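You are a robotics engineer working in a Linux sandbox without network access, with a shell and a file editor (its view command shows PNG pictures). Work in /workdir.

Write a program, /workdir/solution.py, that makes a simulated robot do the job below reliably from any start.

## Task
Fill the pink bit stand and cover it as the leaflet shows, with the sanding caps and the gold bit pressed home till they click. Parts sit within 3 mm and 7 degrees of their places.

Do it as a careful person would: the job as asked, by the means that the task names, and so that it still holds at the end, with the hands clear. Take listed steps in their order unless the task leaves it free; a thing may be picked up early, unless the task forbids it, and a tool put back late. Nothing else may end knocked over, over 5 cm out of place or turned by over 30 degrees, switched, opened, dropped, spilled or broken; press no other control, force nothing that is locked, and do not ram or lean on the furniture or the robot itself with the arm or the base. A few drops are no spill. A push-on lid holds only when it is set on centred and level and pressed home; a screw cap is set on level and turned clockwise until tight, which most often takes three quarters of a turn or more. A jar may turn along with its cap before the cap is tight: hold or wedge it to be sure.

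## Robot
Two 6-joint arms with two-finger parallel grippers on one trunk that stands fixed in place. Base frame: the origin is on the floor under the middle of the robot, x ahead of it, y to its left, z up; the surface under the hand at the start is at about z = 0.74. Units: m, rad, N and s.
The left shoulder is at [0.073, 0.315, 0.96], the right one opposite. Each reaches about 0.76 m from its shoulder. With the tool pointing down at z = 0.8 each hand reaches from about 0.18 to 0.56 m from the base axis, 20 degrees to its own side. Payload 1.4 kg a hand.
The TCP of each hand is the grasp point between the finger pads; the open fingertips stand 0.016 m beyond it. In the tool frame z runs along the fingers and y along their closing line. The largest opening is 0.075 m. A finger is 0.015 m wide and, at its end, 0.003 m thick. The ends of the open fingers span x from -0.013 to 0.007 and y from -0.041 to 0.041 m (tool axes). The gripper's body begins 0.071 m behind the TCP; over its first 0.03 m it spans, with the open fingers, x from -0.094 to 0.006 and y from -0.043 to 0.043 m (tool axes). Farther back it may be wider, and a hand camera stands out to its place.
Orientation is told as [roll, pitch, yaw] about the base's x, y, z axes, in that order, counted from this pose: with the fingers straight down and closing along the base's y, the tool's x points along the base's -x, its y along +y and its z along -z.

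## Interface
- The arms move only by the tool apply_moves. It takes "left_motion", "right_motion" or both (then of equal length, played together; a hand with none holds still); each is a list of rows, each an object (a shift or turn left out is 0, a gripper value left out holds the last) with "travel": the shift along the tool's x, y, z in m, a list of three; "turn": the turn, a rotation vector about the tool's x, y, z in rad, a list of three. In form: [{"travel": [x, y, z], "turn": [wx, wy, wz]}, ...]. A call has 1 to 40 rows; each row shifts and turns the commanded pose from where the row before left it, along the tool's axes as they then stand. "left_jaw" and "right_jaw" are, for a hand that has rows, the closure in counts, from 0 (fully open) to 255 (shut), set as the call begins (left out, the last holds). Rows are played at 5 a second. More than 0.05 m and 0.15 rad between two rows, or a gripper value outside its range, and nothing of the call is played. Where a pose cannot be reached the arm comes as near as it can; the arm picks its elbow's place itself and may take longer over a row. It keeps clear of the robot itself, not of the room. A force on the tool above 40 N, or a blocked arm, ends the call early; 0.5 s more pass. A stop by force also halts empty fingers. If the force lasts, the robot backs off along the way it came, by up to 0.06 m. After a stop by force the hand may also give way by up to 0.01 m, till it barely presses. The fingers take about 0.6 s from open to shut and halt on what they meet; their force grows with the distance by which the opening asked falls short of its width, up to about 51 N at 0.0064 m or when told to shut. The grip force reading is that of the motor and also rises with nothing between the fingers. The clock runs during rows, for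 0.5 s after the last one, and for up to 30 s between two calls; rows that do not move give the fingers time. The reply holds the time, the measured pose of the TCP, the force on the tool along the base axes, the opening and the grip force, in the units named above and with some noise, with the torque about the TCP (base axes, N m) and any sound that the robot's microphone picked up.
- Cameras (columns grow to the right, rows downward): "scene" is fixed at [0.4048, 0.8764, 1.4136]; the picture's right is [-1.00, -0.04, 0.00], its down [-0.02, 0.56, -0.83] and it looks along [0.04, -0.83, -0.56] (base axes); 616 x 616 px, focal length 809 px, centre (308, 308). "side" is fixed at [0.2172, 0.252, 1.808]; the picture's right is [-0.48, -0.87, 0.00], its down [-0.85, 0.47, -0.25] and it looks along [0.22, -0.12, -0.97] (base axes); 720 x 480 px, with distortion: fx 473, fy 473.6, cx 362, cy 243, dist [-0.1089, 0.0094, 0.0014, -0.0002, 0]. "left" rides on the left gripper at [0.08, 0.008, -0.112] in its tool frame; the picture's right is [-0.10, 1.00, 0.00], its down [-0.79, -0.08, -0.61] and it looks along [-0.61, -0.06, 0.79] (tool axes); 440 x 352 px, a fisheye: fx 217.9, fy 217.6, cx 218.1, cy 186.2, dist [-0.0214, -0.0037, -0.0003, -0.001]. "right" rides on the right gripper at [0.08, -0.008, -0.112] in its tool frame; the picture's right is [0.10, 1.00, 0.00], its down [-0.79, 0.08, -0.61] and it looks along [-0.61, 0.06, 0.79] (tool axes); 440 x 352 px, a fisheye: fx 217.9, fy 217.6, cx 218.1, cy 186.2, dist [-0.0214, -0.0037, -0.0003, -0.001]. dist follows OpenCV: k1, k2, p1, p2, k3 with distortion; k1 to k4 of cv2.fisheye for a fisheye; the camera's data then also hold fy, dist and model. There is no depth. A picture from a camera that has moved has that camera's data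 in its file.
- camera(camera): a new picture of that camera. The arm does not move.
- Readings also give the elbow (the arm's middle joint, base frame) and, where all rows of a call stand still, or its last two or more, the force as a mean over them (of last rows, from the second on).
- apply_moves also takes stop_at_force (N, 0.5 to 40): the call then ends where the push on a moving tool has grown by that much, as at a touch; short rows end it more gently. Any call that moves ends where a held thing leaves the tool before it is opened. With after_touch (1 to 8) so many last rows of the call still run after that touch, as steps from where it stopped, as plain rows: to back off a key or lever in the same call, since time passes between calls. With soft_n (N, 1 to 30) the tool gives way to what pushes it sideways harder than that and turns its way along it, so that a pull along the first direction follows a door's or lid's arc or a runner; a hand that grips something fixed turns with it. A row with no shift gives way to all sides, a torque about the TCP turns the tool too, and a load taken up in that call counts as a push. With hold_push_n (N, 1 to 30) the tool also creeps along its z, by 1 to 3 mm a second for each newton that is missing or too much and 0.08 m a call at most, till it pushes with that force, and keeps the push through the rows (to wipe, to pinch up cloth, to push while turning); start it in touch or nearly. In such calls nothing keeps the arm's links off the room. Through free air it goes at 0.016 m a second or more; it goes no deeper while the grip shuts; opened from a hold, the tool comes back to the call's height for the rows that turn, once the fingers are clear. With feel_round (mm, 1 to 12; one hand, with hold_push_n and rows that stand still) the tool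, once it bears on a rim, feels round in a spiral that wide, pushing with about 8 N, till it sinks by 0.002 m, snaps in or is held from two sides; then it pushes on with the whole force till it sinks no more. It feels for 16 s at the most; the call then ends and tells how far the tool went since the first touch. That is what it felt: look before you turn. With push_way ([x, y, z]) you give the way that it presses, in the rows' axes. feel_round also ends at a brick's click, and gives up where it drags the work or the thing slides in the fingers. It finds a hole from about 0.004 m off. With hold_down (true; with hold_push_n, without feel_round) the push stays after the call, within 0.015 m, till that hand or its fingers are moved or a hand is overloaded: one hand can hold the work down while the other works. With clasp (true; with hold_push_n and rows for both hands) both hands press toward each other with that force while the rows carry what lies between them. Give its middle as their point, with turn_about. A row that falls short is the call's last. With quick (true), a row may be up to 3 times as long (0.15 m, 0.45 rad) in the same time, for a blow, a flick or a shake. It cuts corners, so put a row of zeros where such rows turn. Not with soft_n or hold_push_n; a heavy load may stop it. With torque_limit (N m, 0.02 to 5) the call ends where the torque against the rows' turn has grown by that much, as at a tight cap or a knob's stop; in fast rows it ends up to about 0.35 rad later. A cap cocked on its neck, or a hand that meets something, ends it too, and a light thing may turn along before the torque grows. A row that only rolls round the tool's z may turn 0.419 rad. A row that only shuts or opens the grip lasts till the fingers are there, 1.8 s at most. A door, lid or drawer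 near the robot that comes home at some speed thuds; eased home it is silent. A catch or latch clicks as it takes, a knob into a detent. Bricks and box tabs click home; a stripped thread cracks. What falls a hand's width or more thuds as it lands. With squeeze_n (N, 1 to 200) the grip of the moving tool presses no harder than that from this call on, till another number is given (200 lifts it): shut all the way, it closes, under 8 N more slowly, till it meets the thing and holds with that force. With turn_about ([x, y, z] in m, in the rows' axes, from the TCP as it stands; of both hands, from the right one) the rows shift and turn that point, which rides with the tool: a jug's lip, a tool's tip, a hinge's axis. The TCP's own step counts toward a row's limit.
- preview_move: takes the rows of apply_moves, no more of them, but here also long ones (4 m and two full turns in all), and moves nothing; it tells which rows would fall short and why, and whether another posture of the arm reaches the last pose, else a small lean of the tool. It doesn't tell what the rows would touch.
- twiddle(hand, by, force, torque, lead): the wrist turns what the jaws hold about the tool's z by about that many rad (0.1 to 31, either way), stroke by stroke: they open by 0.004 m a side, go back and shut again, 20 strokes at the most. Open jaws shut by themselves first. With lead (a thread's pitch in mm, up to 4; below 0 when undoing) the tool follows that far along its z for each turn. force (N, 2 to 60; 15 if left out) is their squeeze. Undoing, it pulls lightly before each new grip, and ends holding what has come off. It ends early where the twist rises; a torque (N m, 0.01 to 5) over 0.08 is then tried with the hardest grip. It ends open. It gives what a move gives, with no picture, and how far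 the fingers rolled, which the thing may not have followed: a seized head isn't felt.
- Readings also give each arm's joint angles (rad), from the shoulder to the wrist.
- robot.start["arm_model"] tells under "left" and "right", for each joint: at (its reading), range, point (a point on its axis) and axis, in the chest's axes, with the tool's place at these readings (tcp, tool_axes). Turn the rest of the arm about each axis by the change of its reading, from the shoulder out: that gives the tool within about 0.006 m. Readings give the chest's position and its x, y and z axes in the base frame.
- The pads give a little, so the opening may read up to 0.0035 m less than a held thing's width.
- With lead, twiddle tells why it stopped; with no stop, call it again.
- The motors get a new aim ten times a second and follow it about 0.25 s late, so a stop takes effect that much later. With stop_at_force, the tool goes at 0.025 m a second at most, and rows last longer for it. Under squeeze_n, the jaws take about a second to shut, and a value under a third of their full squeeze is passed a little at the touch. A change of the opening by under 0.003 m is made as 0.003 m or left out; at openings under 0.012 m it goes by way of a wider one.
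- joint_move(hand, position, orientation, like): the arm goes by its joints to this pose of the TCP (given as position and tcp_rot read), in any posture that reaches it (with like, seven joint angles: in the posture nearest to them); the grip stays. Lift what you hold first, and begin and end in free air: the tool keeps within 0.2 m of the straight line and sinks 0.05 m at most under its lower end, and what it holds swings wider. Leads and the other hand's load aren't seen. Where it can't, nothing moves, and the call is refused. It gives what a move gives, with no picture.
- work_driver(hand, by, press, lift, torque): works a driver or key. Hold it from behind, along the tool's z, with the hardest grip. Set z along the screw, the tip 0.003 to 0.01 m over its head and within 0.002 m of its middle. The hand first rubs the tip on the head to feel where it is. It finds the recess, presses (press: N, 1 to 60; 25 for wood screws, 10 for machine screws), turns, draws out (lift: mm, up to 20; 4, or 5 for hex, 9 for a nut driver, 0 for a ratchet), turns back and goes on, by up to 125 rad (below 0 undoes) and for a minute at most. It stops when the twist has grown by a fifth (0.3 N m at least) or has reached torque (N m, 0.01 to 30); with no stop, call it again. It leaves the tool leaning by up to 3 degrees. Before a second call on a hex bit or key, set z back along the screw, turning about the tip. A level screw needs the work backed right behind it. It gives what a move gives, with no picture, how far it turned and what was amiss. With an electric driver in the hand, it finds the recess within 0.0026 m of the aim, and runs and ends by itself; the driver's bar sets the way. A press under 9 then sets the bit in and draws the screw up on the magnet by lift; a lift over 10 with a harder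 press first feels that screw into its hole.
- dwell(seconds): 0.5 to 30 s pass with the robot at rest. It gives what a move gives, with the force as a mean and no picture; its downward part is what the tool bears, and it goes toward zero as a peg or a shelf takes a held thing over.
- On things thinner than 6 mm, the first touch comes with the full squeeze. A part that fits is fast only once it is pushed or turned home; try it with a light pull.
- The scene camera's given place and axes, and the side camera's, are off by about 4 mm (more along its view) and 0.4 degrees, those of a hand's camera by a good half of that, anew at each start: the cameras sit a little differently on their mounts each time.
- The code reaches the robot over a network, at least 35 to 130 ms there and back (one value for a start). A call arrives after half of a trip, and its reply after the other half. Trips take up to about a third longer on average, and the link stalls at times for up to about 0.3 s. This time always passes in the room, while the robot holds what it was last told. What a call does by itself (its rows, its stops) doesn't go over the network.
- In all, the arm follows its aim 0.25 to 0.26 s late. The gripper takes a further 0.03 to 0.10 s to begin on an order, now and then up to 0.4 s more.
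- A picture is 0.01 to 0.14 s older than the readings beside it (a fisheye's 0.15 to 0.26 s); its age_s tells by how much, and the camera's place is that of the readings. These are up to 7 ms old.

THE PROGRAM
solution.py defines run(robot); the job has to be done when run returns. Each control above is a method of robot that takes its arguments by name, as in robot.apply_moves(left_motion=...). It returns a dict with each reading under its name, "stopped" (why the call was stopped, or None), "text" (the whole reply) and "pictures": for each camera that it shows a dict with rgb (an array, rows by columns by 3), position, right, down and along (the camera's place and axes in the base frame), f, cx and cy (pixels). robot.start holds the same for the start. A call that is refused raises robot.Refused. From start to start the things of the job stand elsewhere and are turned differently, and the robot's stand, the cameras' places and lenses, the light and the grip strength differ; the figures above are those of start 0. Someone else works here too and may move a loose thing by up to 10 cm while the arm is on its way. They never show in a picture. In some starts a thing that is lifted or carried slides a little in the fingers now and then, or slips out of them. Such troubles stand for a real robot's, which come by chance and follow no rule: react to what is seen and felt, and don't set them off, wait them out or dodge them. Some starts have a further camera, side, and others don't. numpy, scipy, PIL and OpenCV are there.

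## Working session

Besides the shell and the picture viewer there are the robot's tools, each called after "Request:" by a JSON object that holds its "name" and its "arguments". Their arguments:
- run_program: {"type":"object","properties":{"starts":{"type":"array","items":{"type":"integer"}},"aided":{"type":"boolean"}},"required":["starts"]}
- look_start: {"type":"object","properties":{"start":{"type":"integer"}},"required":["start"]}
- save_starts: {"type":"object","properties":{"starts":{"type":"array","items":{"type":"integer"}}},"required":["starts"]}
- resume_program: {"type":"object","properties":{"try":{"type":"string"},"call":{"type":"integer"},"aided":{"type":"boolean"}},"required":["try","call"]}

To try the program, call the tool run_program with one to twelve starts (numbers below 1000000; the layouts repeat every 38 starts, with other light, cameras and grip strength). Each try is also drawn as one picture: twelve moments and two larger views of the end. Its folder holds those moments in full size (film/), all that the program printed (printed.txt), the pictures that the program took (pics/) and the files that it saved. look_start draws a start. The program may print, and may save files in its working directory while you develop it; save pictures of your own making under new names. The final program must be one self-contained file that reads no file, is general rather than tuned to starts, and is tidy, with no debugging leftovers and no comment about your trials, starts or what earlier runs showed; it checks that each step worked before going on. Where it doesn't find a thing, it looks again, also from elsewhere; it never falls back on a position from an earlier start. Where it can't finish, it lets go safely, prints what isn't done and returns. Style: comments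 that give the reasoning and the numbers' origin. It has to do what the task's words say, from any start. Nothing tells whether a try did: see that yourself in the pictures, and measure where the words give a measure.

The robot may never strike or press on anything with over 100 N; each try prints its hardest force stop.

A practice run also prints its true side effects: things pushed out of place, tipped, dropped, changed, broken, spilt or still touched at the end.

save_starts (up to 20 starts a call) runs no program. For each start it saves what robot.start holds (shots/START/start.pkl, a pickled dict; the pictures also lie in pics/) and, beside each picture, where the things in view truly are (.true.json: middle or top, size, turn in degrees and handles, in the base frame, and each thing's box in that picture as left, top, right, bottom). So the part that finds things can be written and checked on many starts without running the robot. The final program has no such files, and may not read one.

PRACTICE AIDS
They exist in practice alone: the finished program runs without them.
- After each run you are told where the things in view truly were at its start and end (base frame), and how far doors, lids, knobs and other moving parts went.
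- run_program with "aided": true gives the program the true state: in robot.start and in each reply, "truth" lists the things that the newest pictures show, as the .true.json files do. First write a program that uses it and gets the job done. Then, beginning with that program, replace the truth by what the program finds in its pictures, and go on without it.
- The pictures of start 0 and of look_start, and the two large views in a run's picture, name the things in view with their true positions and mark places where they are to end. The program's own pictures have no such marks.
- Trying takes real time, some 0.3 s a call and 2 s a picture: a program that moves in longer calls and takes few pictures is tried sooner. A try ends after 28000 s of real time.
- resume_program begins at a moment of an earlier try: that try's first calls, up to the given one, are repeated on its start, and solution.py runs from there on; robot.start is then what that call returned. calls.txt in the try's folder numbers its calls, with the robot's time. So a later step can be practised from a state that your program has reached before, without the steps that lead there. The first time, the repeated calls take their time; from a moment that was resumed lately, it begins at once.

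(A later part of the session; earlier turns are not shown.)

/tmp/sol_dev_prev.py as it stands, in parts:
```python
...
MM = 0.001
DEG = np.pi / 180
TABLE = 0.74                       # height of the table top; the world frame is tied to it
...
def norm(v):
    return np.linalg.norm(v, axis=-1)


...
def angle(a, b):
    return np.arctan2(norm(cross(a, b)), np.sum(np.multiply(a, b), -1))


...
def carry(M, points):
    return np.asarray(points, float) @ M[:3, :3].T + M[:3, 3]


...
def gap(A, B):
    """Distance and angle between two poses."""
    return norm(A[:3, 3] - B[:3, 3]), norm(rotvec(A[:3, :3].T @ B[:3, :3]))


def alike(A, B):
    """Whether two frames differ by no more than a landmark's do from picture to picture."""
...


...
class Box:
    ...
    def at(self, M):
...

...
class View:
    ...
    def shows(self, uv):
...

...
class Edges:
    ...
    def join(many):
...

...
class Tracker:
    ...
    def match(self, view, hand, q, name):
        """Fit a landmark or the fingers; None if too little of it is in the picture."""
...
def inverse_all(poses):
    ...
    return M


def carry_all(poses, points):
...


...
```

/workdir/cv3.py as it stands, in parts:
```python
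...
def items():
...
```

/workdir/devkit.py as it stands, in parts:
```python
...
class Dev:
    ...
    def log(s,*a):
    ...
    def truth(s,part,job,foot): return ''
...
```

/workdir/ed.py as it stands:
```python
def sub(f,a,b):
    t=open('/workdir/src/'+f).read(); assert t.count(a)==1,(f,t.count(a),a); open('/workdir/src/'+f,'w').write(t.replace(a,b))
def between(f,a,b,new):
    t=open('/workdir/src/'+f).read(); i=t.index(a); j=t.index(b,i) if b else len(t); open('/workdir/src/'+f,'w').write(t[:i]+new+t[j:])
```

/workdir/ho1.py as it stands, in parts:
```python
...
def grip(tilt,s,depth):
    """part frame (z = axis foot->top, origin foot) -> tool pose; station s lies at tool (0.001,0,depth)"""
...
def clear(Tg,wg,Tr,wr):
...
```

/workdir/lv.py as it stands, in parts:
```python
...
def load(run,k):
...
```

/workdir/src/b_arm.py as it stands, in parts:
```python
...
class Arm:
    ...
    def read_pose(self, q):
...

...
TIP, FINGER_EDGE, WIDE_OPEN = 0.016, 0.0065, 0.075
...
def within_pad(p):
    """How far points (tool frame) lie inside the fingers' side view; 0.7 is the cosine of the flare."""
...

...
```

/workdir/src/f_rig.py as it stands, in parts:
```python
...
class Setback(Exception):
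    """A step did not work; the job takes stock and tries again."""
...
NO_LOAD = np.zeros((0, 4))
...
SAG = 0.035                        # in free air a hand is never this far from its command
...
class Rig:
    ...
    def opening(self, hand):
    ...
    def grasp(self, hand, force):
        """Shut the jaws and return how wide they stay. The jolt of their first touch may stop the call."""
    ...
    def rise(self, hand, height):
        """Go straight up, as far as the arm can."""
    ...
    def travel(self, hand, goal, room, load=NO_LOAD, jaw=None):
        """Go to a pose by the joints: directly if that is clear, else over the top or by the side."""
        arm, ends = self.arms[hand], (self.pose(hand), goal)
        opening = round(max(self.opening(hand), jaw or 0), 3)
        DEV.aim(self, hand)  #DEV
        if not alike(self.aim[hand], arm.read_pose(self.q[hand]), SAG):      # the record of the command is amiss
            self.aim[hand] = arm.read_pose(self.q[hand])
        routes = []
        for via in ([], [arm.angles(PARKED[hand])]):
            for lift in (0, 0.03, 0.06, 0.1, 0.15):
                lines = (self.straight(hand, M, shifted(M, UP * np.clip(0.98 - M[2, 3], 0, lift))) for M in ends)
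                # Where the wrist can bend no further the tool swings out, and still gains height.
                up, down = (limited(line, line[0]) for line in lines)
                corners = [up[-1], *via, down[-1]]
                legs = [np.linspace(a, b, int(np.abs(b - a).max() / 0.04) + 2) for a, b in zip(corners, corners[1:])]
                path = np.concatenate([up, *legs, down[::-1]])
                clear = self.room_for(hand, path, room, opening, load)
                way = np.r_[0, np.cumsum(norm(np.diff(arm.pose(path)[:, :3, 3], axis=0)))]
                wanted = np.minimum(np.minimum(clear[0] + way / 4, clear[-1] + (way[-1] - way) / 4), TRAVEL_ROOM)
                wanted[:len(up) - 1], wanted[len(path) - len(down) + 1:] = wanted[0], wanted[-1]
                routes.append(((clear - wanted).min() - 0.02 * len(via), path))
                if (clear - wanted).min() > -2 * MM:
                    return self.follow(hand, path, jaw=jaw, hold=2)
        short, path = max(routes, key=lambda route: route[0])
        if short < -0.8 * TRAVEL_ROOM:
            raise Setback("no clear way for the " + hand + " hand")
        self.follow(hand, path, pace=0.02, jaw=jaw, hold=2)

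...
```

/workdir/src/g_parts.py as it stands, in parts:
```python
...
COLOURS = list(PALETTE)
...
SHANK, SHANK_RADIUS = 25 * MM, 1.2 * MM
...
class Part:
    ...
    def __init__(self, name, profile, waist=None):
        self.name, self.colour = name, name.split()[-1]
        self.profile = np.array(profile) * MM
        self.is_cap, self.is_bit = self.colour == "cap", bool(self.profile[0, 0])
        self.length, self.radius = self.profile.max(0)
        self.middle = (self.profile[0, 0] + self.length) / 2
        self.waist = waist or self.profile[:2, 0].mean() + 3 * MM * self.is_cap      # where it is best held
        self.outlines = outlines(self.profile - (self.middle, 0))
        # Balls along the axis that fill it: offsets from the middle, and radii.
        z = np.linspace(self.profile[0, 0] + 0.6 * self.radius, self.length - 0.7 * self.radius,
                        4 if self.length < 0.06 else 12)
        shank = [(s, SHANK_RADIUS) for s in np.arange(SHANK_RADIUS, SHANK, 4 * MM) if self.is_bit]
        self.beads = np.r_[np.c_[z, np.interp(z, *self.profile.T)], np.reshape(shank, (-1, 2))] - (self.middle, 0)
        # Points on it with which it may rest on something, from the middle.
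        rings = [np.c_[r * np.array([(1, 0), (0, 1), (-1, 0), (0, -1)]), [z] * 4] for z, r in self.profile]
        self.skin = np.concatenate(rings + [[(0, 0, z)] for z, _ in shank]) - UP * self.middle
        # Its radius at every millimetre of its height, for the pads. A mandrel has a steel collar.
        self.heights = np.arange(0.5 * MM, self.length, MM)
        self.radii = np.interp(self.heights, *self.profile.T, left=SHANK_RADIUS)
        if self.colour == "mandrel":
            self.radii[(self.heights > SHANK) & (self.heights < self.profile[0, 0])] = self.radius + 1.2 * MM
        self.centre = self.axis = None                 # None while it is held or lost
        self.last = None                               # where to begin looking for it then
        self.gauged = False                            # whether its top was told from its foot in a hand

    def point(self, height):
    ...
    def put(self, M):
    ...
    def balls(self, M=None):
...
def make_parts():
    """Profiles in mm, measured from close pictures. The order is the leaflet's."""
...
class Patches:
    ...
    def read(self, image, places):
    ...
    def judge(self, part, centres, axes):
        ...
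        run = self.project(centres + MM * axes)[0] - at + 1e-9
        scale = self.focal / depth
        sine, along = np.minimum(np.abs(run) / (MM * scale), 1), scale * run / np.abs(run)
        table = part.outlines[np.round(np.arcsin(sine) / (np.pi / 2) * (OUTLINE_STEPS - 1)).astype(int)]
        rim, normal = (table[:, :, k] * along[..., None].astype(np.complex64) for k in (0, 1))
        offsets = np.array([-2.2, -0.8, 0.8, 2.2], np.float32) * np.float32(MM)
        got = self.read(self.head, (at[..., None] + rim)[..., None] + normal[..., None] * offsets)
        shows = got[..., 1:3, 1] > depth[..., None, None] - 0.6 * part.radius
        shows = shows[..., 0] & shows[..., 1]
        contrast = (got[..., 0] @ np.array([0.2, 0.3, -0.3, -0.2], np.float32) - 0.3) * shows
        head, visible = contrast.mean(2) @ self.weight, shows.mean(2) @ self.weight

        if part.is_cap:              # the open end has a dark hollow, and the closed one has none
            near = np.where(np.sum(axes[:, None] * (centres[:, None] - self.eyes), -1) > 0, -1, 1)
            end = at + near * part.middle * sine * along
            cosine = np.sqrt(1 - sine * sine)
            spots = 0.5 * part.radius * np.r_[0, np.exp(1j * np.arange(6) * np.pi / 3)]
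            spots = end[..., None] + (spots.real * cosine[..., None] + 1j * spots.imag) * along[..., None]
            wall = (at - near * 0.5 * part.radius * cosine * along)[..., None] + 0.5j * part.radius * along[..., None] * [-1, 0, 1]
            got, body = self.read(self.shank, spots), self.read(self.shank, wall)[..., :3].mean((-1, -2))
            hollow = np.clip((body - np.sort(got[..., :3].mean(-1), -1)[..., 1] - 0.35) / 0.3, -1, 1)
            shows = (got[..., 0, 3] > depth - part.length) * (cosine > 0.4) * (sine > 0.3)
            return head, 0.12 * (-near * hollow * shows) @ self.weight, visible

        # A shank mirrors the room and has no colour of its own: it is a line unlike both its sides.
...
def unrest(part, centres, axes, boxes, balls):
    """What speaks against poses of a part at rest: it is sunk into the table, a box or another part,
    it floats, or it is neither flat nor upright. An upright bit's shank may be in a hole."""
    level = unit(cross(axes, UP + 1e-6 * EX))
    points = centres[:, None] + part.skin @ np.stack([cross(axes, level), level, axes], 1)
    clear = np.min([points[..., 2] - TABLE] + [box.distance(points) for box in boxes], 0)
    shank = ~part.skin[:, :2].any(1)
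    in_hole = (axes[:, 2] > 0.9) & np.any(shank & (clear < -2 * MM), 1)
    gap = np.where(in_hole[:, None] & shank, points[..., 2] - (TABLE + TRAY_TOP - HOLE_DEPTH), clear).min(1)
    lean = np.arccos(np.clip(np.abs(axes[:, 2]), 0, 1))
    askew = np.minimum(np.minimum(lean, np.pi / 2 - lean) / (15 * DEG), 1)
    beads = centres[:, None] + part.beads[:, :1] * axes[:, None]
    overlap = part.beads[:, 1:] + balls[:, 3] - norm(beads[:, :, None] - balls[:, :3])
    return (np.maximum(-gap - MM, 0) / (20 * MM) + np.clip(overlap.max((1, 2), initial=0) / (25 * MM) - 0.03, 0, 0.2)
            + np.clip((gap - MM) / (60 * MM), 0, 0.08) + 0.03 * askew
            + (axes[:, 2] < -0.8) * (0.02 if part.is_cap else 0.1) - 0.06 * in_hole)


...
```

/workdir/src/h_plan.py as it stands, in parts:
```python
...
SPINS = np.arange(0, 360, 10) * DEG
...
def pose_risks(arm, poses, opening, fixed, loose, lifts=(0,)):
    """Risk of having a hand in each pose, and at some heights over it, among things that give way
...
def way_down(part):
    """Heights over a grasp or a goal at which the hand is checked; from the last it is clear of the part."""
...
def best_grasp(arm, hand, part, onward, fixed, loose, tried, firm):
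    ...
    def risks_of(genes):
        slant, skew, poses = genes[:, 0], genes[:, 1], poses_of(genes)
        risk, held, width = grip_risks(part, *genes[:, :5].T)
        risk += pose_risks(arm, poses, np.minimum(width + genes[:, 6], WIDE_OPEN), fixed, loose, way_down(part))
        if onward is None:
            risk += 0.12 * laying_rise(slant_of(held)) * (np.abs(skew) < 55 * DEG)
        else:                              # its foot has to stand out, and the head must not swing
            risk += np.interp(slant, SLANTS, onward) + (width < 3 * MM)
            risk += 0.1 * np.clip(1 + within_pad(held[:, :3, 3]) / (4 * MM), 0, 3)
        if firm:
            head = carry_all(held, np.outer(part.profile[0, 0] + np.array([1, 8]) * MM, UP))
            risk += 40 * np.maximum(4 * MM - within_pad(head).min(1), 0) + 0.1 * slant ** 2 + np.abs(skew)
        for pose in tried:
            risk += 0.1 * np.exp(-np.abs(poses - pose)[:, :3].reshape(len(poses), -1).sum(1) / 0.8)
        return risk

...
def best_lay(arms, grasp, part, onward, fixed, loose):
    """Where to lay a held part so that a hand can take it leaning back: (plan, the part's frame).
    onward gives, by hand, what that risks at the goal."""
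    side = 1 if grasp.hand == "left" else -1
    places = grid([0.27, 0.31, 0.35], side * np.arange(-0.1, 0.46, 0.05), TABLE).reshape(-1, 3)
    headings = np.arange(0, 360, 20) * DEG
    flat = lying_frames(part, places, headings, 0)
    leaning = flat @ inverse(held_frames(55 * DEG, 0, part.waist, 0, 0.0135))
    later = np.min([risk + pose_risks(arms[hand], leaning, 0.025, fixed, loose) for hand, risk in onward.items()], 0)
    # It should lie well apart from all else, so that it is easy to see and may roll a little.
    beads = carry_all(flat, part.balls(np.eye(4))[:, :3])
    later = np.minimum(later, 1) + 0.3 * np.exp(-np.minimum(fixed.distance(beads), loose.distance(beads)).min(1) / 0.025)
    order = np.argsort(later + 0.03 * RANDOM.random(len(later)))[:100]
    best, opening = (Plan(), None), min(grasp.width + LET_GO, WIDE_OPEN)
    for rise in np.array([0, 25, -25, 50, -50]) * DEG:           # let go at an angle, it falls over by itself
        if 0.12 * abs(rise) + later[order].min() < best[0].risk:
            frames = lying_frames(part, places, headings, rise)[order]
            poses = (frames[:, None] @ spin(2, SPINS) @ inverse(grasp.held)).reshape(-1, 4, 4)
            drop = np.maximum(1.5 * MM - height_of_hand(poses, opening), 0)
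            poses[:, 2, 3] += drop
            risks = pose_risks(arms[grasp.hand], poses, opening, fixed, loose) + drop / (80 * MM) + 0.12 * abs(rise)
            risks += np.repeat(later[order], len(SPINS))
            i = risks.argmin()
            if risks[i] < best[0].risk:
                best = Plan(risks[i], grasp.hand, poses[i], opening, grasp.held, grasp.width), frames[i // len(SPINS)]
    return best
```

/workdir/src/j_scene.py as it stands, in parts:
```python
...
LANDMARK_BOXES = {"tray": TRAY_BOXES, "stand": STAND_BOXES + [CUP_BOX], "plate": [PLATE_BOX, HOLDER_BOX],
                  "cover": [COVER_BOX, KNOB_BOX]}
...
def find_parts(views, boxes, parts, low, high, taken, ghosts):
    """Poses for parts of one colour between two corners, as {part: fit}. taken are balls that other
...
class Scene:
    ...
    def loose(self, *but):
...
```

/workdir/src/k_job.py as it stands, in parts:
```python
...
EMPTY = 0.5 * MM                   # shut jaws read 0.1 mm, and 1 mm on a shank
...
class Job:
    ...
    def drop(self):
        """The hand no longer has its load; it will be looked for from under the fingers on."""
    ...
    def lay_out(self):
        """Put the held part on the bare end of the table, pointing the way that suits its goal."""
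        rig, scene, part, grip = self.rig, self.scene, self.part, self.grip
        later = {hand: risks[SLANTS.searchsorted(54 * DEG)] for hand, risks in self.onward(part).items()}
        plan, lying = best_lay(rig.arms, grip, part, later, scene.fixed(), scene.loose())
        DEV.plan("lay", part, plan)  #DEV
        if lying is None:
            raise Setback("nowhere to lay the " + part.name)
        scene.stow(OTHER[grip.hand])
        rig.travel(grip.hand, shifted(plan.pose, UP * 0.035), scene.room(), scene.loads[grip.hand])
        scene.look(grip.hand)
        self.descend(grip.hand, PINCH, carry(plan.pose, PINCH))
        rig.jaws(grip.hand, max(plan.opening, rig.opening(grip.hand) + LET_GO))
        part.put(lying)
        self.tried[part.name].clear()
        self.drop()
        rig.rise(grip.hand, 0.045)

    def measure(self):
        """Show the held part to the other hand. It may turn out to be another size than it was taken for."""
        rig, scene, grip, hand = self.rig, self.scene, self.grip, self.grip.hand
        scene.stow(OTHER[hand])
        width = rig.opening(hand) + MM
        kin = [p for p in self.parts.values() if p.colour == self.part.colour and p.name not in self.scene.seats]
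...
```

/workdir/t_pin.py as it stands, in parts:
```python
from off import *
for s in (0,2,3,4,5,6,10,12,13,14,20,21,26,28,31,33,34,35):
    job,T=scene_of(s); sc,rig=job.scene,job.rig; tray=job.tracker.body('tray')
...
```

```bash
cd /workdir && python - <<'E'
from ed import *
sub('f_rig.py','''        if not alike(self.aim[hand], arm.read_pose(self.q[hand]), SAG):      # the record of the command is amiss
''','''        if gap(self.aim[hand], arm.read_pose(self.q[hand]))[0] > SAG:         # the record of the command is amiss
''')
t=open('devkit.py').read()
t+='''    def aim(s,rig,hand):
        d,a=s.G['gap'](rig.aim[hand],rig.arms[hand].read_pose(rig.q[hand]))
        if d>0.02 or a>0.09: s.log('  aim off',hand,round(d*1000),round(a*57.3,1))
'''
open('devkit.py','w').write(t)
# foreign parts between the pads
sub('h_plan.py','''        risk += pose_risks(arm, poses, np.minimum(width + genes[:, 6], WIDE_OPEN), fixed, loose, way_down(part))
''','''        opening = np.minimum(width + genes[:, 6], WIDE_OPEN)
        risk += pose_risks(arm, poses, opening, fixed, loose, way_down(part))
        others = carry_all(inverse_all(poses), loose.balls[:, :3])           # would they be pinched along with it?
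        caught = np.minimum(within_pad(others) + loose.balls[:, 3], opening[:, None] / 2 - np.abs(others[..., 1]))
        risk += 0.3 * np.clip(caught.max(1, initial=-1) / (2 * MM) + 0.3, 0, 1)
''')
# lay-out: level closing line
sub('h_plan.py','''            risks += np.repeat(later[order], len(SPINS))
''','''            risks += np.repeat(later[order], len(SPINS))
            risks += 2 * np.maximum(np.abs(poses[:, 2, 1]) - 0.5, 0)         # it would rest on the lower finger
''')
sub('k_job.py','''        part.put(lying)
        self.tried[part.name].clear()
        self.drop()
        rig.rise(grip.hand, 0.045)
''','''        rig.rise(grip.hand, 0.045)
        if rig.grasp(grip.hand, 25) > EMPTY:
            raise Setback("the " + part.name + " has stayed between the fingers")
        part.put(lying)
        self.tried[part.name].clear()
        self.drop()
''')
sub('g_parts.py','''        shows = shows[..., 0] & shows[..., 1]
''','''        shows = shows[..., 0] & shows[..., 1]
        cosine = np.sqrt(1 - sine * sine)
        near = np.where(np.sum(axes[:, None] * (centres[:, None] - self.eyes), -1) > 0, -1, 1)      # the eye's end
        if part.collar:              # seen from the foot, it hides some of the head
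            off = (table[:, :, 0] - ((SHANK + MM - part.middle) * sine)[..., None]) / (part.collar + MM)
            shows &= (near[..., None] > 0) | (np.hypot(off.real / (cosine[..., None] + 0.2), off.imag) > 1)
''')
sub('g_parts.py','''            near = np.where(np.sum(axes[:, None] * (centres[:, None] - self.eyes), -1) > 0, -1, 1)
            end = at + near * part.middle * sine * along
            cosine = np.sqrt(1 - sine * sine)
''','''            end = at + near * part.middle * sine * along
''')
sub('g_parts.py','''        if self.colour == "mandrel":
            self.radii[(self.heights > SHANK) & (self.heights < self.profile[0, 0])] = self.radius + 1.2 * MM
''','''        self.collar = (self.radius + 1.2 * MM) * (self.colour == "mandrel")
        if self.collar:
            self.radii[(self.heights > SHANK) & (self.heights < self.profile[0, 0])] = self.collar
''')
sub('g_parts.py','''            + np.clip((gap - MM) / (60 * MM), 0, 0.08) + 0.03 * askew
            + (axes[:, 2] < -0.8) * (0.02 if part.is_cap else 0.1) - 0.06 * in_hole)''','''            + np.interp(gap / MM, (1, 6, 16, 40), (0, 0.08, 0.08, 0.3)) + 0.03 * askew
            + (axes[:, 2] < -0.8) * (0.02 if part.is_cap else 0.04) - 0.06 * in_hole)''')
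E
python t_ud.py; python t_way.py; sed -i 's/for s in (0,2,3,4,5,6,10,12,13,14,20,21,26,28,31,33,34,35)/for s in (3,12,12,12,35,35)/' t_pin.py; python t_pin.py
```

```text
[11, 12, 13, 14, 15, 16] 6 merit 0.39 q 0.47 line 0.1 vis 0.31 [-0.67  0.39 -0.43] [ 0.02 -0.05 -1.  ]
[(np.float32(0.62), array([ 40., -47.,  -7.])), (np.float32(0.21), array([-3.,  3., -7.])), (np.float32(0.17), array([ 35., -30.,  48.])), (np.float32(0.13), array([ 22., -25.,  48.])), (np.float32(0.12), array([ 17., -60.,  23.]))]
[106, 107, 108] 3 merit 0.53 q 0.35 line 0.19 vis 0.06 [-1.87  1.38 -0.05] [-0.  0. -1.]
[(np.float32(0.62), array([ 42., -47.,  -7.])), (np.float32(0.22), array([-60., -45.,  43.])), (np.float32(0.2), array([ 12., -60.,  28.])), (np.float32(0.2), array([-55., -15.,  48.])), (np.float32(0.19), array([ 35., -27.,  18.]))]
[138, 139, 140] 3 merit 0.56 q 0.38 line 0.27 vis 0.62 [-2.96  1.18 -0.63] [-0.02 -0.05 -1.  ]
[(np.float32(0.41), array([-5.,  3., -7.])), (np.float32(0.2), array([-18.,  35.,  28.])), (np.float32(0.13), array([-40.,  20.,  25.])), (np.float32(0.13), array([-60.,  30.,  43.])), (np.float32(0.13), array([-25.,  13.,  13.]))]
[122, 123, 124] 3 merit 0.51 q 0.44 line 0.18 vis 1.5 [-2.84  1.36 -0.89] [ 0.01 -0.03 -1.  ]
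[(np.float32(0.57), array([-3.,  3., -7.])), (np.float32(0.2), array([-5., 20., 13.])), (np.float32(0.19), array([-35.,  18.,  20.])), (np.float32(0.16), array([-60., -60.,  35.])), (np.float32(0.16), array([-48.,  23.,  30.]))]
[125, 126, 127, 128] 4 merit 0.63 q 0.47 line 0.27 vis 0.81 [-2.3   1.11 -0.84] [-0.02 -0.04 -1.  ]
[(np.float32(0.56), array([-3.,  3., -7.])), (np.float32(0.17), array([-38.,   8.,  13.])), (np.float32(0.15), array([-18.,  25.,  25.])), (np.float32(0.14), array([-13.,  18.,  15.])), (np.float32(0.13), array([-60.,  10.,  25.]))]
044_start12 [ 0.63  0.94 -0.65  0.85  0.21 -0.59] 28 .......
044_start12 [ 0.65  0.95 -0.61  0.85  0.3  -0.57] 29 ........
044_start12 [ 0.63  1.07 -0.89  1.07  0.23 -0.53] 21 ......
044_start12 [ 0.67  1.06 -0.85  0.92  0.24 -0.49] 28 .......
044_start12 [ 0.72  1.1  -0.89  1.03  0.18 -0.47] 25 .......
044_start12 [ 0.67  1.02 -0.8   1.02  0.27 -0.63] 21 ......
044_start12 [ 0.61  1.1  -1.05  1.14  0.21 -0.54] 21 ......
044_start12 [ 0.6   0.89 -0.64  0.89  0.23 -0.58] 22 ......
044_start35 [ 0.67  1.08 -0.93  1.1   0.33 -0.84] 22 ......
044_start35 [ 0.63  0.78 -0.55  0.91  0.31 -0.82] 28 .......
044_start35 [ 0.64  0.93 -0.63  0.95  0.32 -0.84] 30 ........
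044_start35 [ 0.64  1.21 -1.33  1.33  0.29 -0.85] 19 .....
044_start35 [ 0.68  1.29 -1.33  1.26  0.28 -0.84] 21 ......
044_start35 [ 0.64  0.97 -0.84  1.11  0.33 -0.84] 20 .....
044_start35 [ 0.62  1.22 -1.12  1.14  0.38 -0.82] 24 ......
044_start35 [ 0.68  0.79 -0.5   0.93  0.34 -0.85] 25 .......
3 [0.49, 0.19] orange [-22.  60.] [0.71, 1.3, -0.69] pin 0.14 [ 8. 17.] lever 0.66 leeway 0.44 [ 0.2  0.8 -0.5] | grasp 0.30 slant -1 gap 7 2.3
12 [0.54, 0.29] green [-41. -58.] [1.05, 1.44, -0.83] pin 0.34 [-62. -10.] lever 0.52 leeway 0.30 [ 0.5  0.6 -0.6] | grasp 0.31 slant -2 gap -0 1.8
12 [0.54, 0.29] green [-41. -58.] [1.1, 1.53, -0.89] pin 0.29 [-62. -13.] lever 0.53 leeway 0.22 [ 0.7  0.5 -0.5] | grasp 0.31 slant 4 gap 4 1.9
12 [0.54, 0.29] green [-41. -58.] [1.1, 1.52, -0.87] pin 0.29 [-62. -15.] lever 0.53 leeway 0.23 [ 0.7  0.5 -0.5] | grasp 0.31 slant 0 gap 3 1.9
35 [0.49, 0.29] blue [23. 58.] [0.88, 1.45, -0.83] pin 0.19 [5. 6.] lever 0.58 leeway 0.30 [ 0.6  0.7 -0.5] | grasp 0.31 slant -1 gap 4 1.8
35 [0.49, 0.29] blue [23. 58.] [0.88, 1.45, -0.83] pin 0.19 [7. 5.] lever 0.58 leeway 0.30 [ 0.6  0.7 -0.5] | grasp 0.31 slant 3 gap 10 2.0
```

```bash
cd /workdir && python - <<'E'
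from ed import *
between('g_parts.py','''        if part.collar:              # seen from''','''        head, visible = contrast.mean(2)''','''        contrast = got[..., 0] @ np.array([0.2, 0.3, -0.3, -0.2], np.float32)
        if part.collar:              # where it hides the head, its own rim counts, which may be of any shade
            hub = ((SHANK + MM - part.middle) * sine)[..., None]
            spoke = table[:, :, 0] - hub
            within = np.hypot(spoke.real / (cosine[..., None] + 0.1), spoke.imag) / part.collar + 1e-6
            got = self.read(self.shank, at[..., None, None] + along[..., None, None] *
                            (hub[..., None] + (spoke / within)[..., None] * (0.8, 1.2)))
            edge = np.tanh(np.abs(got[..., 0, :3] - got[..., 1, :3]) @ np.ones(3, np.float32) / 0.6)
            contrast = np.where((within < 1) & (near[..., None] < 0), 0.6 * edge, contrast)
        contrast = (contrast - 0.3) * shows
''')
E
python t_ud.py | grep merit
cat > t_det.py <<'E'
"""re-run the search for one colour on the survey views of runs"""
from lv import *
import builtins,time,re
np.set_printoptions(precision=1,suppress=True,linewidth=170)
colour=sys.argv[1]
for run in sys.argv[2:]:
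    ids=[]
    for l in open(f'runs/{run}/log.txt'):
        if l.startswith(('  fit','=====')): break
        m=re.match(r'  \[v(\d+) look l (\w*)',l)
        if m and 't' in m[2]: ids.append(int(m[1]))
    V=[load(run,k) for k in ids]; v=V[-1]
    boxes=[b.at(v.bodies[n]) for n in v.bodies if n!='cover' for b in LANDMARK_BOXES[n]]
    P=[p for p in make_parts().values() if p.colour==colour]; c=v.bodies['tray'][:3,3]; t0=time.time()
    F=find_parts(V,boxes,P,np.r_[c[:2]-0.19,TABLE+0.003],np.r_[c[:2]+0.19,TABLE+0.06],NO_LOAD,[])
    out=[]
    for p in P:
        t=v.truth.get(p.name)
        if p not in F: out.append(p.name[:1]+' MISSING'); continue
        f=F[p]; p.centre,p.axis=f.centre,f.axis
        if t:
            y=np.radians(t['yaw']+90); tl=np.radians(t['tilt']); ax=v.X[:3,:3]@np.array([np.cos(y)*np.sin(tl),np.sin(y)*np.sin(tl),np.cos(tl)])
            out.append(f"{p.name[:1]} m{f.merit:.2f} d{norm(p.point(p.length/2)-carry(v.X,t['centre']))/MM:.0f} a{angle(ax,f.axis)/DEG:.0f} (t{t['tilt']})")
        else: out.append(f"{p.name[:1]} m{f.merit:.2f} ?")
    print(run,' | '.join(out),round(time.time()-t0,1))
E
OMP_NUM_THREADS=1 python t_det.py mandrel $(ls runs | grep "^04[14]_")
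```

```text
[11, 12, 13, 14, 15, 16] 6 merit 0.37 q 0.36 line 0.1 vis 2.2 [-1.24  0.95  0.12] [-0.   -0.04 -1.  ]
[106, 107, 108] 3 merit 0.5 q 0.41 line 0.18 vis 1.74 [-1.85  1.35  0.8 ] [ 0.   -0.01 -1.  ]
[138, 139, 140] 3 merit 0.49 q 0.36 line 0.27 vis 1.23 [-2.8   1.39 -0.57] [-0.01 -0.05 -1.  ]
[122, 123, 124] 3 merit 0.46 q 0.39 line 0.18 vis 3.11 [-3.01  1.69 -0.91] [ 0.02 -0.03 -1.  ]
[125, 126, 127, 128] 4 merit 0.55 q 0.41 line 0.27 vis 1.93 [-1.8   1.24 -0.88] [-0.   -0.04 -1.  ]
041_start0 s m0.51 d2 a1 (t0) | m m0.58 d2 a3 (t94) | l m0.49 d2 a157 (t100) 5.4
041_start12 s m0.74 d135 a95 (t0) | m m0.65 d138 a124 (t94) | l m0.35 d39 a141 (t93) 4.8
041_start15 s m0.58 d2 a0 (t0) | m m0.63 d2 a2 (t0) | l m0.66 d2 a167 (t93) 3.9
041_start21 s m0.55 d2 a3 (t0) | m m0.56 d1 a172 (t94) | l m0.61 d1 a1 (t0) 4.8
041_start7 s m0.51 d2 a2 (t0) | m m0.48 d4 a158 (t94) | l m0.63 d3 a174 (t93) 4.4
041_start8 s m0.45 d3 a9 (t0) | m m0.61 d3 a168 (t98) | l m0.56 d4 a173 (t93) 4.2
044_start10 s m0.55 d2 a2 (t0) | m m0.59 d1 a14 (t94) | l m0.72 d2 a175 (t93) 5.9
044_start12 s m0.57 d3 a2 (t0) | m m0.63 d4 a172 (t94) | l m0.54 d4 a1 (t93) 5.9
044_start13 s m0.53 d2 a5 (t0) | m m0.59 d3 a4 (t94) | l m0.55 d3 a178 (t90) 5.4
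044_start14 s m0.45 d2 a6 (t0) | m m0.57 d2 a3 (t0) | l m0.49 d3 a0 (t0) 4.7
044_start16 s m0.57 d3 a4 (t0) | m m0.51 d3 a172 (t94) | l m0.66 d3 a0 (t1) 6.7
044_start17 s m0.54 d3 a6 (t0) | m m0.66 d2 a3 (t0) | l m0.44 d21 a38 (t90) 6.0
044_start2 s m0.51 d2 a3 (t0) | m m0.72 d1 a13 (t119) | l m0.72 d3 a176 (t93) 6.2
044_start23 s m0.52 d2 a3 (t0) | m m0.56 d3 a168 (t95) | l m0.36 d2 a1 (t179) 6.9
044_start28 s m0.56 d133 a97 (t0) | m m0.58 d191 a33 (t94) | l m0.43 d86 a5 (t93) 7.2
044_start3 s m0.56 d2 a4 (t0) | m m0.61 d1 a3 (t0) | l m0.71 d2 a12 (t93) 6.6
044_start35 s m0.55 d2 a0 (t0) | m m0.65 d2 a1 (t0) | l m0.77 d2 a174 (t93) 6.2
044_start5 s m0.49 d2 a4 (t0) | m m0.64 d3 a3 (t0) | l m0.51 d3 a4 (t93) 6.1
```

```bash
cd /workdir && for r in 041_start12 044_start28 044_start17; do grep "fit.*mandrel" runs/$r/log.txt | head -3; done; OMP_NUM_THREADS=1 python t_det.py mandrel 041_start12 041_start12 041_start12 044_start28 044_start28 044_start17 044_start17; python lv.py 044_start28 3 11 12 13 14 15 16
```

```text
  fit small mandrel m0.48 [576, 271, 778] [0.0, 0.0, 1.0] err [-2.6  1.2 -0.3] tilt 0
  fit medium mandrel m0.66 [509, 396, 745] [-0.95, 0.31, -0.1] err [-3.9 -0.2  0.4] tilt 94
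  fit large mandrel m0.51 [638, 328, 746] [-0.32, 0.95, -0.0] err [-1.8  1.3 -1.8] tilt 93
  fit small mandrel m0.55 [521, 169, 779] [0.0, 0.0, 1.0] err [-1.4  1.  -0.2] tilt 0
  fit medium mandrel m0.58 [595, 122, 745] [-0.07, 1.0, 0.0] err [191.3  -6.4  -1.3] tilt 94
  fit large mandrel m0.38 [543, 183, 745] [-0.02, -1.0, -0.02] err [-53.2  90.4  -2.9] tilt 93
  fit small mandrel m0.54 [577, 229, 779] [0.0, 0.0, 1.0] err [ 1.6  0.2 -0.1] tilt 0
  fit medium mandrel m0.66 [511, 259, 781] [0.0, 0.0, 1.0] err [ 1.2  0.1 -0.1] tilt 0
  fit large mandrel m0.49 [605, 306, 752] [-0.94, -0.35, 0.02] err [ 1.7  0.8 -1.6] tilt 90
041_start12 s m0.48 d3 a1 (t0) | m m0.68 d4 a170 (t94) | l m0.56 d3 a4 (t93) 6.6
041_start12 s m0.56 d99 a89 (t0) | m m0.68 d4 a170 (t94) | l m0.55 d4 a5 (t93) 6.2
041_start12 s m0.74 d135 a94 (t0) | m m0.65 d138 a123 (t94) | l m0.35 d40 a141 (t93) 6.2
044_start28 s m0.55 d133 a97 (t0) | m m0.58 d191 a34 (t94) | l m0.44 d87 a6 (t93) 8.1
044_start28 s m0.55 d133 a97 (t0) | m m0.58 d191 a33 (t94) | l m0.43 d85 a7 (t93) 7.7
044_start17 s m0.54 d3 a6 (t0) | m m0.66 d2 a3 (t0) | l m0.44 d22 a41 (t90) 7.4
044_start17 s m0.54 d3 a6 (t0) | m m0.66 d2 a3 (t0) | l m0.43 d21 a39 (t90) 6.8
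```

View /workdir/view/a.png

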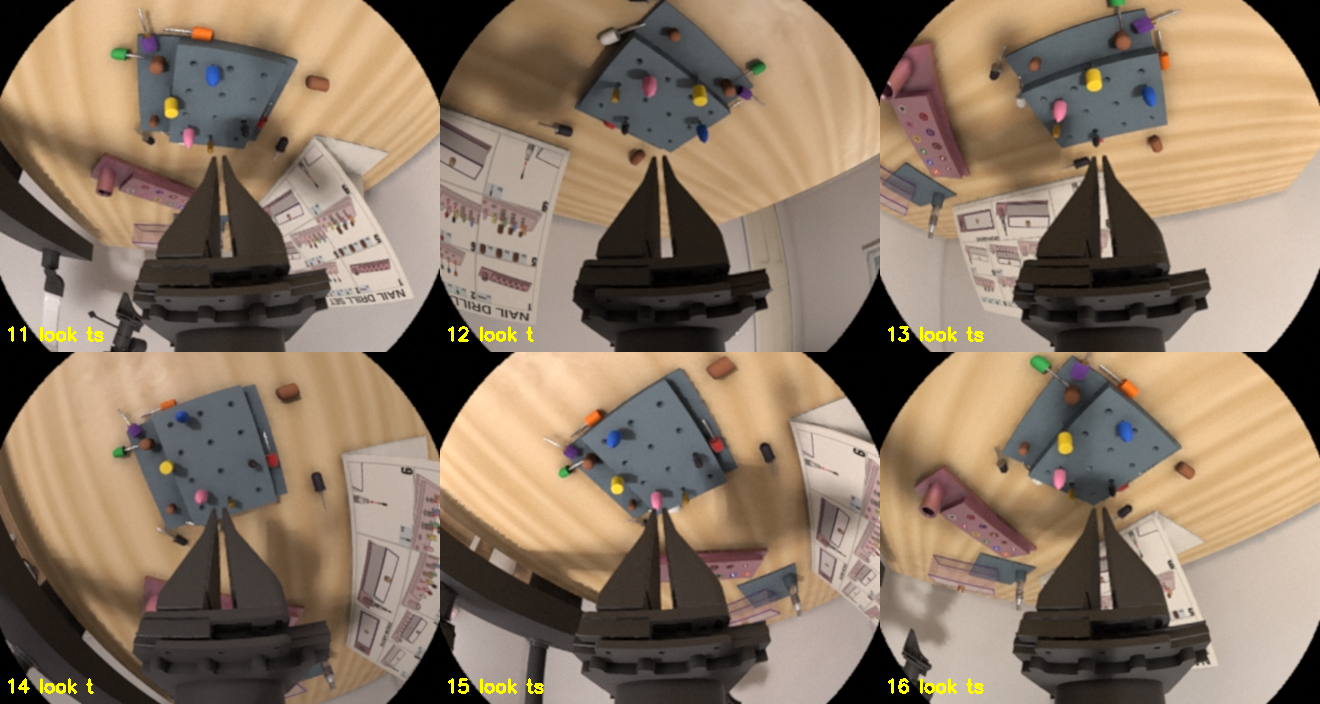

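```bash
cd /workdir && python - <<'E'
t=open('t_det.py').read()
t=t.replace("c=v.bodies['tray'][:3,3]; t0=time.time()","""c=v.bodies['tray'][:3,3]; t0=time.time()
    import os
    if os.environ.get('NC'):
        for p in P: p.collar=0
    w=load(run,ids[-1]+1); taken=[NO_LOAD]
    for n,q in make_parts().items():
        if q.colour!=colour and w.parts[n][0] is not None and COLOURS.index(q.colour if q.colour in COLOURS else 'gold')<COLOURS.index(colour): q.centre,q.axis=w.parts[n]; taken.append(q.balls())
    taken=np.concatenate(taken)""").replace("TABLE+0.06],NO_LOAD,[])","TABLE+0.06],taken,[])").replace("a{angle(ax,f.axis)/DEG:.0f}","a{min(angle(ax,f.axis),angle(-ax,f.axis) if 80<t['tilt']<125 else 9)/DEG:.0f}")
open('t_det.py','w').write(t)
E
R=$(ls runs | grep "^04[14]_"); (OMP_NUM_THREADS=1 python t_det.py mandrel $R > o1.txt &  NC=1 OMP_NUM_THREADS=1 python t_det.py mandrel $R > o2.txt; wait); echo new; cat o1.txt; echo old; cat o2.txt
```

```text
new
041_start0 s m0.51 d2 a1 (t0) | m m0.58 d2 a4 (t94) | l m0.49 d2 a23 (t100) 6.1
041_start12 s m0.48 d3 a1 (t0) | m m0.68 d4 a10 (t94) | l m0.55 d4 a4 (t93) 5.5
041_start15 s m0.57 d2 a5 (t0) | m m0.63 d2 a2 (t0) | l m0.65 d2 a14 (t93) 4.6
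041_start21 s m0.55 d2 a3 (t0) | m m0.56 d1 a9 (t94) | l m0.61 d1 a1 (t0) 6.0
041_start7 s m0.51 d2 a1 (t0) | m m0.48 d4 a22 (t94) | l m0.64 d3 a6 (t93) 6.0
041_start8 s m0.45 d3 a10 (t0) | m m0.61 d3 a12 (t98) | l m0.56 d4 a7 (t93) 5.0
044_start10 s m0.55 d2 a3 (t0) | m m0.59 d1 a15 (t94) | l m0.72 d2 a5 (t93) 7.8
044_start12 s m0.57 d3 a1 (t0) | m m0.63 d4 a9 (t94) | l m0.55 d4 a1 (t93) 6.5
044_start13 s m0.53 d2 a2 (t0) | m m0.59 d3 a5 (t94) | l m0.54 d2 a1 (t90) 6.2
044_start14 s m0.45 d2 a5 (t0) | m m0.57 d2 a3 (t0) | l m0.49 d3 a0 (t0) 5.3
044_start16 s m0.57 d3 a4 (t0) | m m0.51 d3 a8 (t94) | l m0.66 d3 a1 (t1) 7.4
044_start17 s m0.54 d3 a6 (t0) | m m0.66 d2 a3 (t0) | l m0.49 d3 a1 (t90) 6.8
044_start2 s m0.51 d2 a3 (t0) | m m0.72 d1 a13 (t119) | l m0.72 d3 a4 (t93) 6.0
044_start23 s m0.52 d3 a2 (t0) | m m0.56 d3 a12 (t95) | l m0.36 d3 a1 (t179) 5.9
044_start28 s m0.56 d133 a97 (t0) | m m0.58 d191 a34 (t94) | l m0.37 d104 a5 (t93) 7.7
044_start3 s m0.56 d2 a2 (t0) | m m0.61 d1 a3 (t0) | l m0.71 d3 a12 (t93) 6.7
044_start35 s m0.55 d2 a0 (t0) | m m0.65 d2 a1 (t0) | l m0.78 d2 a6 (t93) 6.0
044_start5 s m0.49 d2 a4 (t0) | m m0.64 d3 a3 (t0) | l m0.51 d3 a0 (t93) 5.9
old
041_start0 s m0.51 d2 a1 (t0) | m m0.57 d2 a3 (t94) | l m0.47 d2 a23 (t100) 5.2
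041_start12 s m0.48 d3 a1 (t0) | m m0.66 d4 a9 (t94) | l m0.51 d4 a5 (t93) 4.7
041_start15 s m0.57 d2 a5 (t0) | m m0.63 d2 a1 (t0) | l m0.62 d3 a18 (t93) 4.1
041_start21 s m0.55 d2 a2 (t0) | m m0.54 d1 a6 (t94) | l m0.61 d1 a1 (t0) 4.8
041_start7 s m0.51 d3 a1 (t0) | m m0.40 d13 a50 (t94) | l m0.52 d4 a6 (t93) 5.4
041_start8 s m0.45 d3 a9 (t0) | m m0.60 d3 a12 (t98) | l m0.52 d4 a7 (t93) 4.4
044_start10 s m0.55 d2 a3 (t0) | m m0.57 d2 a14 (t94) | l m0.69 d2 a4 (t93) 5.9
044_start12 s m0.57 d3 a1 (t0) | m m0.60 d4 a8 (t94) | l m0.49 d4 a2 (t93) 5.1
044_start13 s m0.73 d73 a98 (t0) | m m0.32 d78 a64 (t94) | l m0.51 d3 a2 (t90) 5.3
044_start14 s m0.45 d2 a5 (t0) | m m0.57 d2 a3 (t0) | l m0.48 d3 a0 (t0) 4.7
044_start16 s m0.57 d3 a4 (t0) | m m0.47 d3 a5 (t94) | l m0.66 d3 a1 (t1) 5.9
044_start17 s m0.54 d3 a6 (t0) | m m0.66 d2 a3 (t0) | l m0.49 d3 a2 (t90) 5.6
044_start2 s m0.51 d2 a3 (t0) | m m0.65 d1 a13 (t119) | l m0.72 d3 a3 (t93) 5.4
044_start23 s m0.52 d2 a2 (t0) | m m0.49 d4 a8 (t95) | l MISSING 5.4
044_start28 s m0.55 d2 a2 (t0) | m m0.58 d191 a34 (t94) | l m0.40 d104 a6 (t93) 6.7
044_start3 s m0.56 d2 a2 (t0) | m m0.61 d1 a3 (t0) | l m0.68 d1 a12 (t93) 5.7
044_start35 s m0.55 d2 a1 (t0) | m m0.65 d2 a1 (t0) | l m0.72 d2 a7 (t93) 5.2
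044_start5 s m0.49 d2 a6 (t0) | m m0.64 d3 a3 (t0) | l m0.45 d4 a3 (t93) 5.4
```

```bash
cd /workdir && f() { awk -v a="$2" -v b="$3" 'index($0,"===== "a){f=1} index($0,"===== "b){f=0} f' runs/$1/log.txt | grep -v "tray share\|^  press\|look l\|look r" | cut -c1-${4:-250}; }; f 044_start35 "blue 2" "orange 2" 400;  f 044_start35 "blue 3" "blue 4" 400; f 044_start35 "pink 1" "white 1"; f 044_start35 "pink 2" "small mandrel 1" 330; f 044_start35 "cover 1" "handpiece 1"
```

```text
===== blue 2 t 280.7
  fit blue m0.81 [529, 333, 781] [0.0, 0.0, 1.0] err [-0.6 -1.  -0.1] tilt 1
options [(np.float64(0.01), 'blue', True)]
take blue left risk 0.01 slant 1 w 12.0 open 28 z [0.01, -0.01, -1.0] foot [-1.2  0.  38. ] h [27.2]
pin 0.27 [-34.4 -63.6 -12.9] [ 0.7  0.6 -0.5]
!!!!! SETBACK a move was refused: row 1 steps farther than a row can; nothing moved
===== blue 3 t 600.7
  fit blue m0.80 [561, 319, 781] [0.0, 0.0, 1.0] err [-0.5 -0.6 -0.1] tilt 1
options [(np.float64(0.02), 'blue', True)]
take blue left risk 0.02 slant 8 w 12.0 open 35 z [0.13, 0.05, -0.99] foot [ 2.8  0.  37.7] h [26.3]
pin 0.3 [-37.3 -70.1 -14.1] [ 0.8  0.4 -0.5]
recheck 0.01 1.0 [-0.  -0.4  0. ] ['tray']
!!!!! SETBACK the blue is no longer where it was
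   << 318 ['stopped in row 4 (right hand): the force on the tool passed its limit at 40 N (the readings are from after the stop); the commanded pose is now the measured one'] stopped in row 4 (right hand): the force on the tool passed its limit at 40 N (the readings are from after the stop); the commanded pose is now the measured one
!!!!! SETBACK the right arm stopped: stopped in row 4 (right hand): the force on the tool passed its limit at 40 N (the readings are from after the stop); the commanded pose is now the measured one
===== pink 1 t 1164.9
  fit pink m0.81 [579, 201, 782] [0.0, 0.0, 1.0] err [-0.   1.7  0.1] tilt 4
  fit small mandrel m0.69 [582, 231, 779] [0.0, 0.0, 1.0] err [-0.5  0.2 -0.9] tilt 3
  fit gold m0.70 [550, 203, 778] [0.0, 0.0, 1.0] 
  fit white m0.80 [523, 300, 779] [0.0, 0.0, 1.0] err [-1.2  1.  -0.4] tilt 0
  fit red m0.62 [518, 236, 778] [0.0, 0.0, 1.0] err [-1.2 -0.2 -0.9] tilt 3
  fit small cap m0.50 [572, 351, 745] [-0.25, 0.97, 0.0] err [-1.1  1.3 -0.2] tilt 90
  fit medium cap m0.61 [483, 301, 752] [-0.24, 0.97, -0.0] err [-1.   0.4 -1. ] tilt 90
  fit large cap m0.48 [376, 255, 748] [0.04, -1.0, -0.01] 
  fit small mandrel m0.58 [582, 231, 779] [0.0, 0.0, 1.0] err [-0.9 -0.1 -0.9] tilt 3
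  fit medium mandrel m0.62 [520, 267, 781] [0.0, 0.0, 1.0] err [-0.8 -0.2 -0.9] tilt 2
  fit pink m0.80 [579, 201, 782] [0.0, 0.0, 1.0] err [-0.1  1.1  0.1] tilt 4
options [(np.float64(0.01), 'pink', True)]
take pink left risk 0.01 slant 15 w 12.0 open 27 z [0.26, -0.03, -0.97] foot [ 7.   0.  39.1] h [28.]
recheck 0.71 1.0 [-0. -0.  0.] ['tray', 'stand']
miss [-0.4 -0.1 -0.5] push 1.5
  [v165 down l  call 563]
width 11.2 planned 12.0
   << 567 ['heard: thud, thud, thud, thud', 'stopped in row 12 (left hand): the held thing left the tool; the commanded pose is now the measured one'] stopped in row 12 (left hand): the held thing left the tool; the commanded pose is now the measured
!!!!! SETBACK the left arm stopped: stopped in row 12 (left hand): the held thing left the tool; the commanded pose is now the measured one
===== pink 2 t 1445.4
  fit pink m0.68 [258, 55, 746] [-0.93, 0.36, -0.01] err [-0.5 -0.7  0.1] tilt 90
  fit pink m0.80 [258, 55, 747] [-0.9, 0.43, 0.08] err [-1.1 -1.7 -0.1] tilt 90
options [(np.float64(1.91), 'pink', True), (np.float64(0.13), 'pink', False)]
take pink right risk 0.03 slant -115 w 12.0 open 28 z [-0.43, 0.23, -0.87] foot [-33.5   0.   -3.6] h [1.8]
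miss [1.1 0.3 1.3] push -0.9
  [v202 down r  call 706]
width 10.9 planned 12.0
lay pink right risk 0.06 slant -115 w 12.0 open 18 z [-0.21, -0.37, -0.91] foot [-33.5   0.   -3.6] h [1.9]
   << 715 ['stopped in row 1 (right hand): the force on the tool passed its limit at 40 N (the readings are from after the stop); the commanded pose is now the measured one'] stopped in row 1 (right hand): the force on the tool passed its limit at 40 N (the readings are from after the stop); the commanded pose is now the measure
!!!!! SETBACK the right arm stopped: stopped in row 1 (right hand): the force on the tool passed its limit at 40 N (the readings are from after the stop); the commanded pose is now the measured one
lay pink right risk 0.06 slant -115 w 12.0 open 18 z [-0.21, -0.37, -0.91] foot [-33.5   0.   -3.6] h [1.9]
===== pink 3 t 1522.3
  fit pink m0.81 [351, -455, 746] [-0.53, -0.85, 0.01] err [-0.9 -3.8 -0. ] tilt 90
options [(np.float64(0.07), 'pink', True)]
take pink right risk 0.07 slant 53 w 12.0 open 30 z [0.32, 0.5, -0.8] foot [23.   0.  29.7] h [1.4]
   << 732 ['stopped in row 20 (right hand): the arm was blocked; the commanded pose is now the measured one'] stopped in row 20 (right hand): the arm was blocked; the commanded pose is now the measured one
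!!!!! SETBACK the right arm stopped: stopped in row 20 (right hand): the arm was blocked; the commanded pose is now the measured one
   << 733 ['stopped in row 4 (right hand): the arm was blocked; the commanded pose is now the measured one'] stopped in row 4 (right hand): the arm was blocked; the commanded pose is now the measured one
!!!!! SETBACK the right arm stopped: stopped in row 4 (right hand): the arm was blocked; the commanded pose is now the measured one
===== pink 4 t 1541.9
  fit pink m0.71 [351, -454, 746] [-0.53, -0.85, -0.02] err [-1.1 -3.6  0.2] tilt 90
options [(np.float64(0.14), 'pink', True)]
take pink right risk 0.14 slant 60 w 12.0 open 31 z [0.27, 0.44, -0.85] foot [21.4  0.  25. ] h [1.7]
recheck 0.67 1.0 [-0.4 -0.8  0. ] []
miss [ 0.1 -0.7 -0.3] push 3.3
  [v212 down r  call 749]
width 10.5 planned 12.0
  [v213 gauge l  call 756]
  gauge pink 0.63 foot shift [ 0.1 -0.   1.2] swing -1
goal risk 0.0 slant 59
poke [-0.5  0. ] [ 0.6 -0.3] [ 1.8 -1.8] depth 3.9 lag 4.4 push 6.4 
poke [-0.8  0. ] [-0.8 -0.2] [ 0.5 -1.2] depth 4.3 lag 4.0 push 7.0 
poke [-0.8  0.5] [-0.5  0.6] [-0.5  0.6] depth 2.4 lag 3.3 push 4.8 
poke [-1.8 -0.2] [-1.5 -0.9] [ 0.  -0.6] depth 8.3 lag 2.7 push 1.8 
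seat pink 0.53 0.42 2.53 [-0.5 -0.2 -1.3] 3
===== cover 1 t 2464.8
  cover found [465.9, -233.4, 746.4] err [ 0.5 -2.2  0.9] yaw 0.3 tilt 0.2/0
cover plan right 0.08 [0.24, 0.52, -0.82] y in cover [0.87, 0.5, 0.0]
  cover hover [466.0, -233.4, 746.4] err [ 0.5 -2.1  0.9] yaw 0.3 tilt 0.3/0
  cover watch [['cover', 'stand']] [464.4, -232.8, 853.1] err [ 0.8 -0.6 -0.4] yaw -0.3 tilt 0.5/0
  cover watch [['cover']] [472.9, 81.2, 827.9] err [ 1.1 -1.4 -0.6] yaw 0.1 tilt 0.8/1
  cover watch [['cover', 'stand']] [476.5, 83.9, 807.2] err [ 0.3 -0.8 -1.3] yaw -0.1 tilt 0.2/0
  cover watch [['cover'], ['cover', 'stand']] [478.1, 84.1, 766.3] err [-0.4 -1.6 -2.2] yaw -0.1 tilt 0.2/0
  cover watch [['cover'], ['cover', 'stand']] [476.0, 84.0, 748.8] err [-0.9 -0.7 -1.7] yaw -0.2 tilt 0.6/0
cover depth 11.92 1.08 [2.  1.3]
  cover end [['cover'], ['cover'], ['cover']][2.2 5.3] [475.8, 83.4, 751.6] err [-1.1 -1.8  2.1] yaw 0.3 tilt 1.0/0
!!!!! SETBACK the cover does not sit
===== cover 2 t 2542.5
  cover found [476.9, 83.9, 749.5] err [-0.1 -1.   0. ] yaw 0.1 tilt 0.6/0
cover plan left 0.01 [0.21, -0.13, -0.97] y in cover [0.87, -0.5, 0.0]
  cover hover [476.9, 83.7, 749.6] err [-0.1 -1.2  0.1] yaw 0.1 tilt 0.5/0
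  cover watch [['cover']] [475.7, 83.9, 852.4] err [-0.5 -0.7 -1.1] yaw -0.1 tilt 0.2/0
  cover watch [['cover']] [476.7, 83.3, 829.4] err [-0.6 -1.6 -0.1] yaw 0.4 tilt 0.4/0
  cover watch [['cover']] [476.3, 82.8, 807.5] err [-0.  -0.7  0. ] yaw 0.2 tilt 0.3/0
  cover watch [['cover', 'stand'], ['cover']] [477.6, 82.0, 765.1] err [ 0.1 -0.4 -0.4] yaw 0.0 tilt 0.5/0
  cover watch [['cover', 'stand'], ['stand', 'cover']] [476.9, 83.0, 748.7] err [-0.2 -0.7 -1.8] yaw 0.4 tilt 0.3/0
cover depth 11.57 1.43 [0.8 0.9]
  cover end [['cover', 'stand'], ['cover'], ['cover', 'stand']][0.7 1.2] [477.1, 83.0, 749.1] err [-0.1 -0.7 -0.4] yaw 0.3 tilt 0.1/0
```

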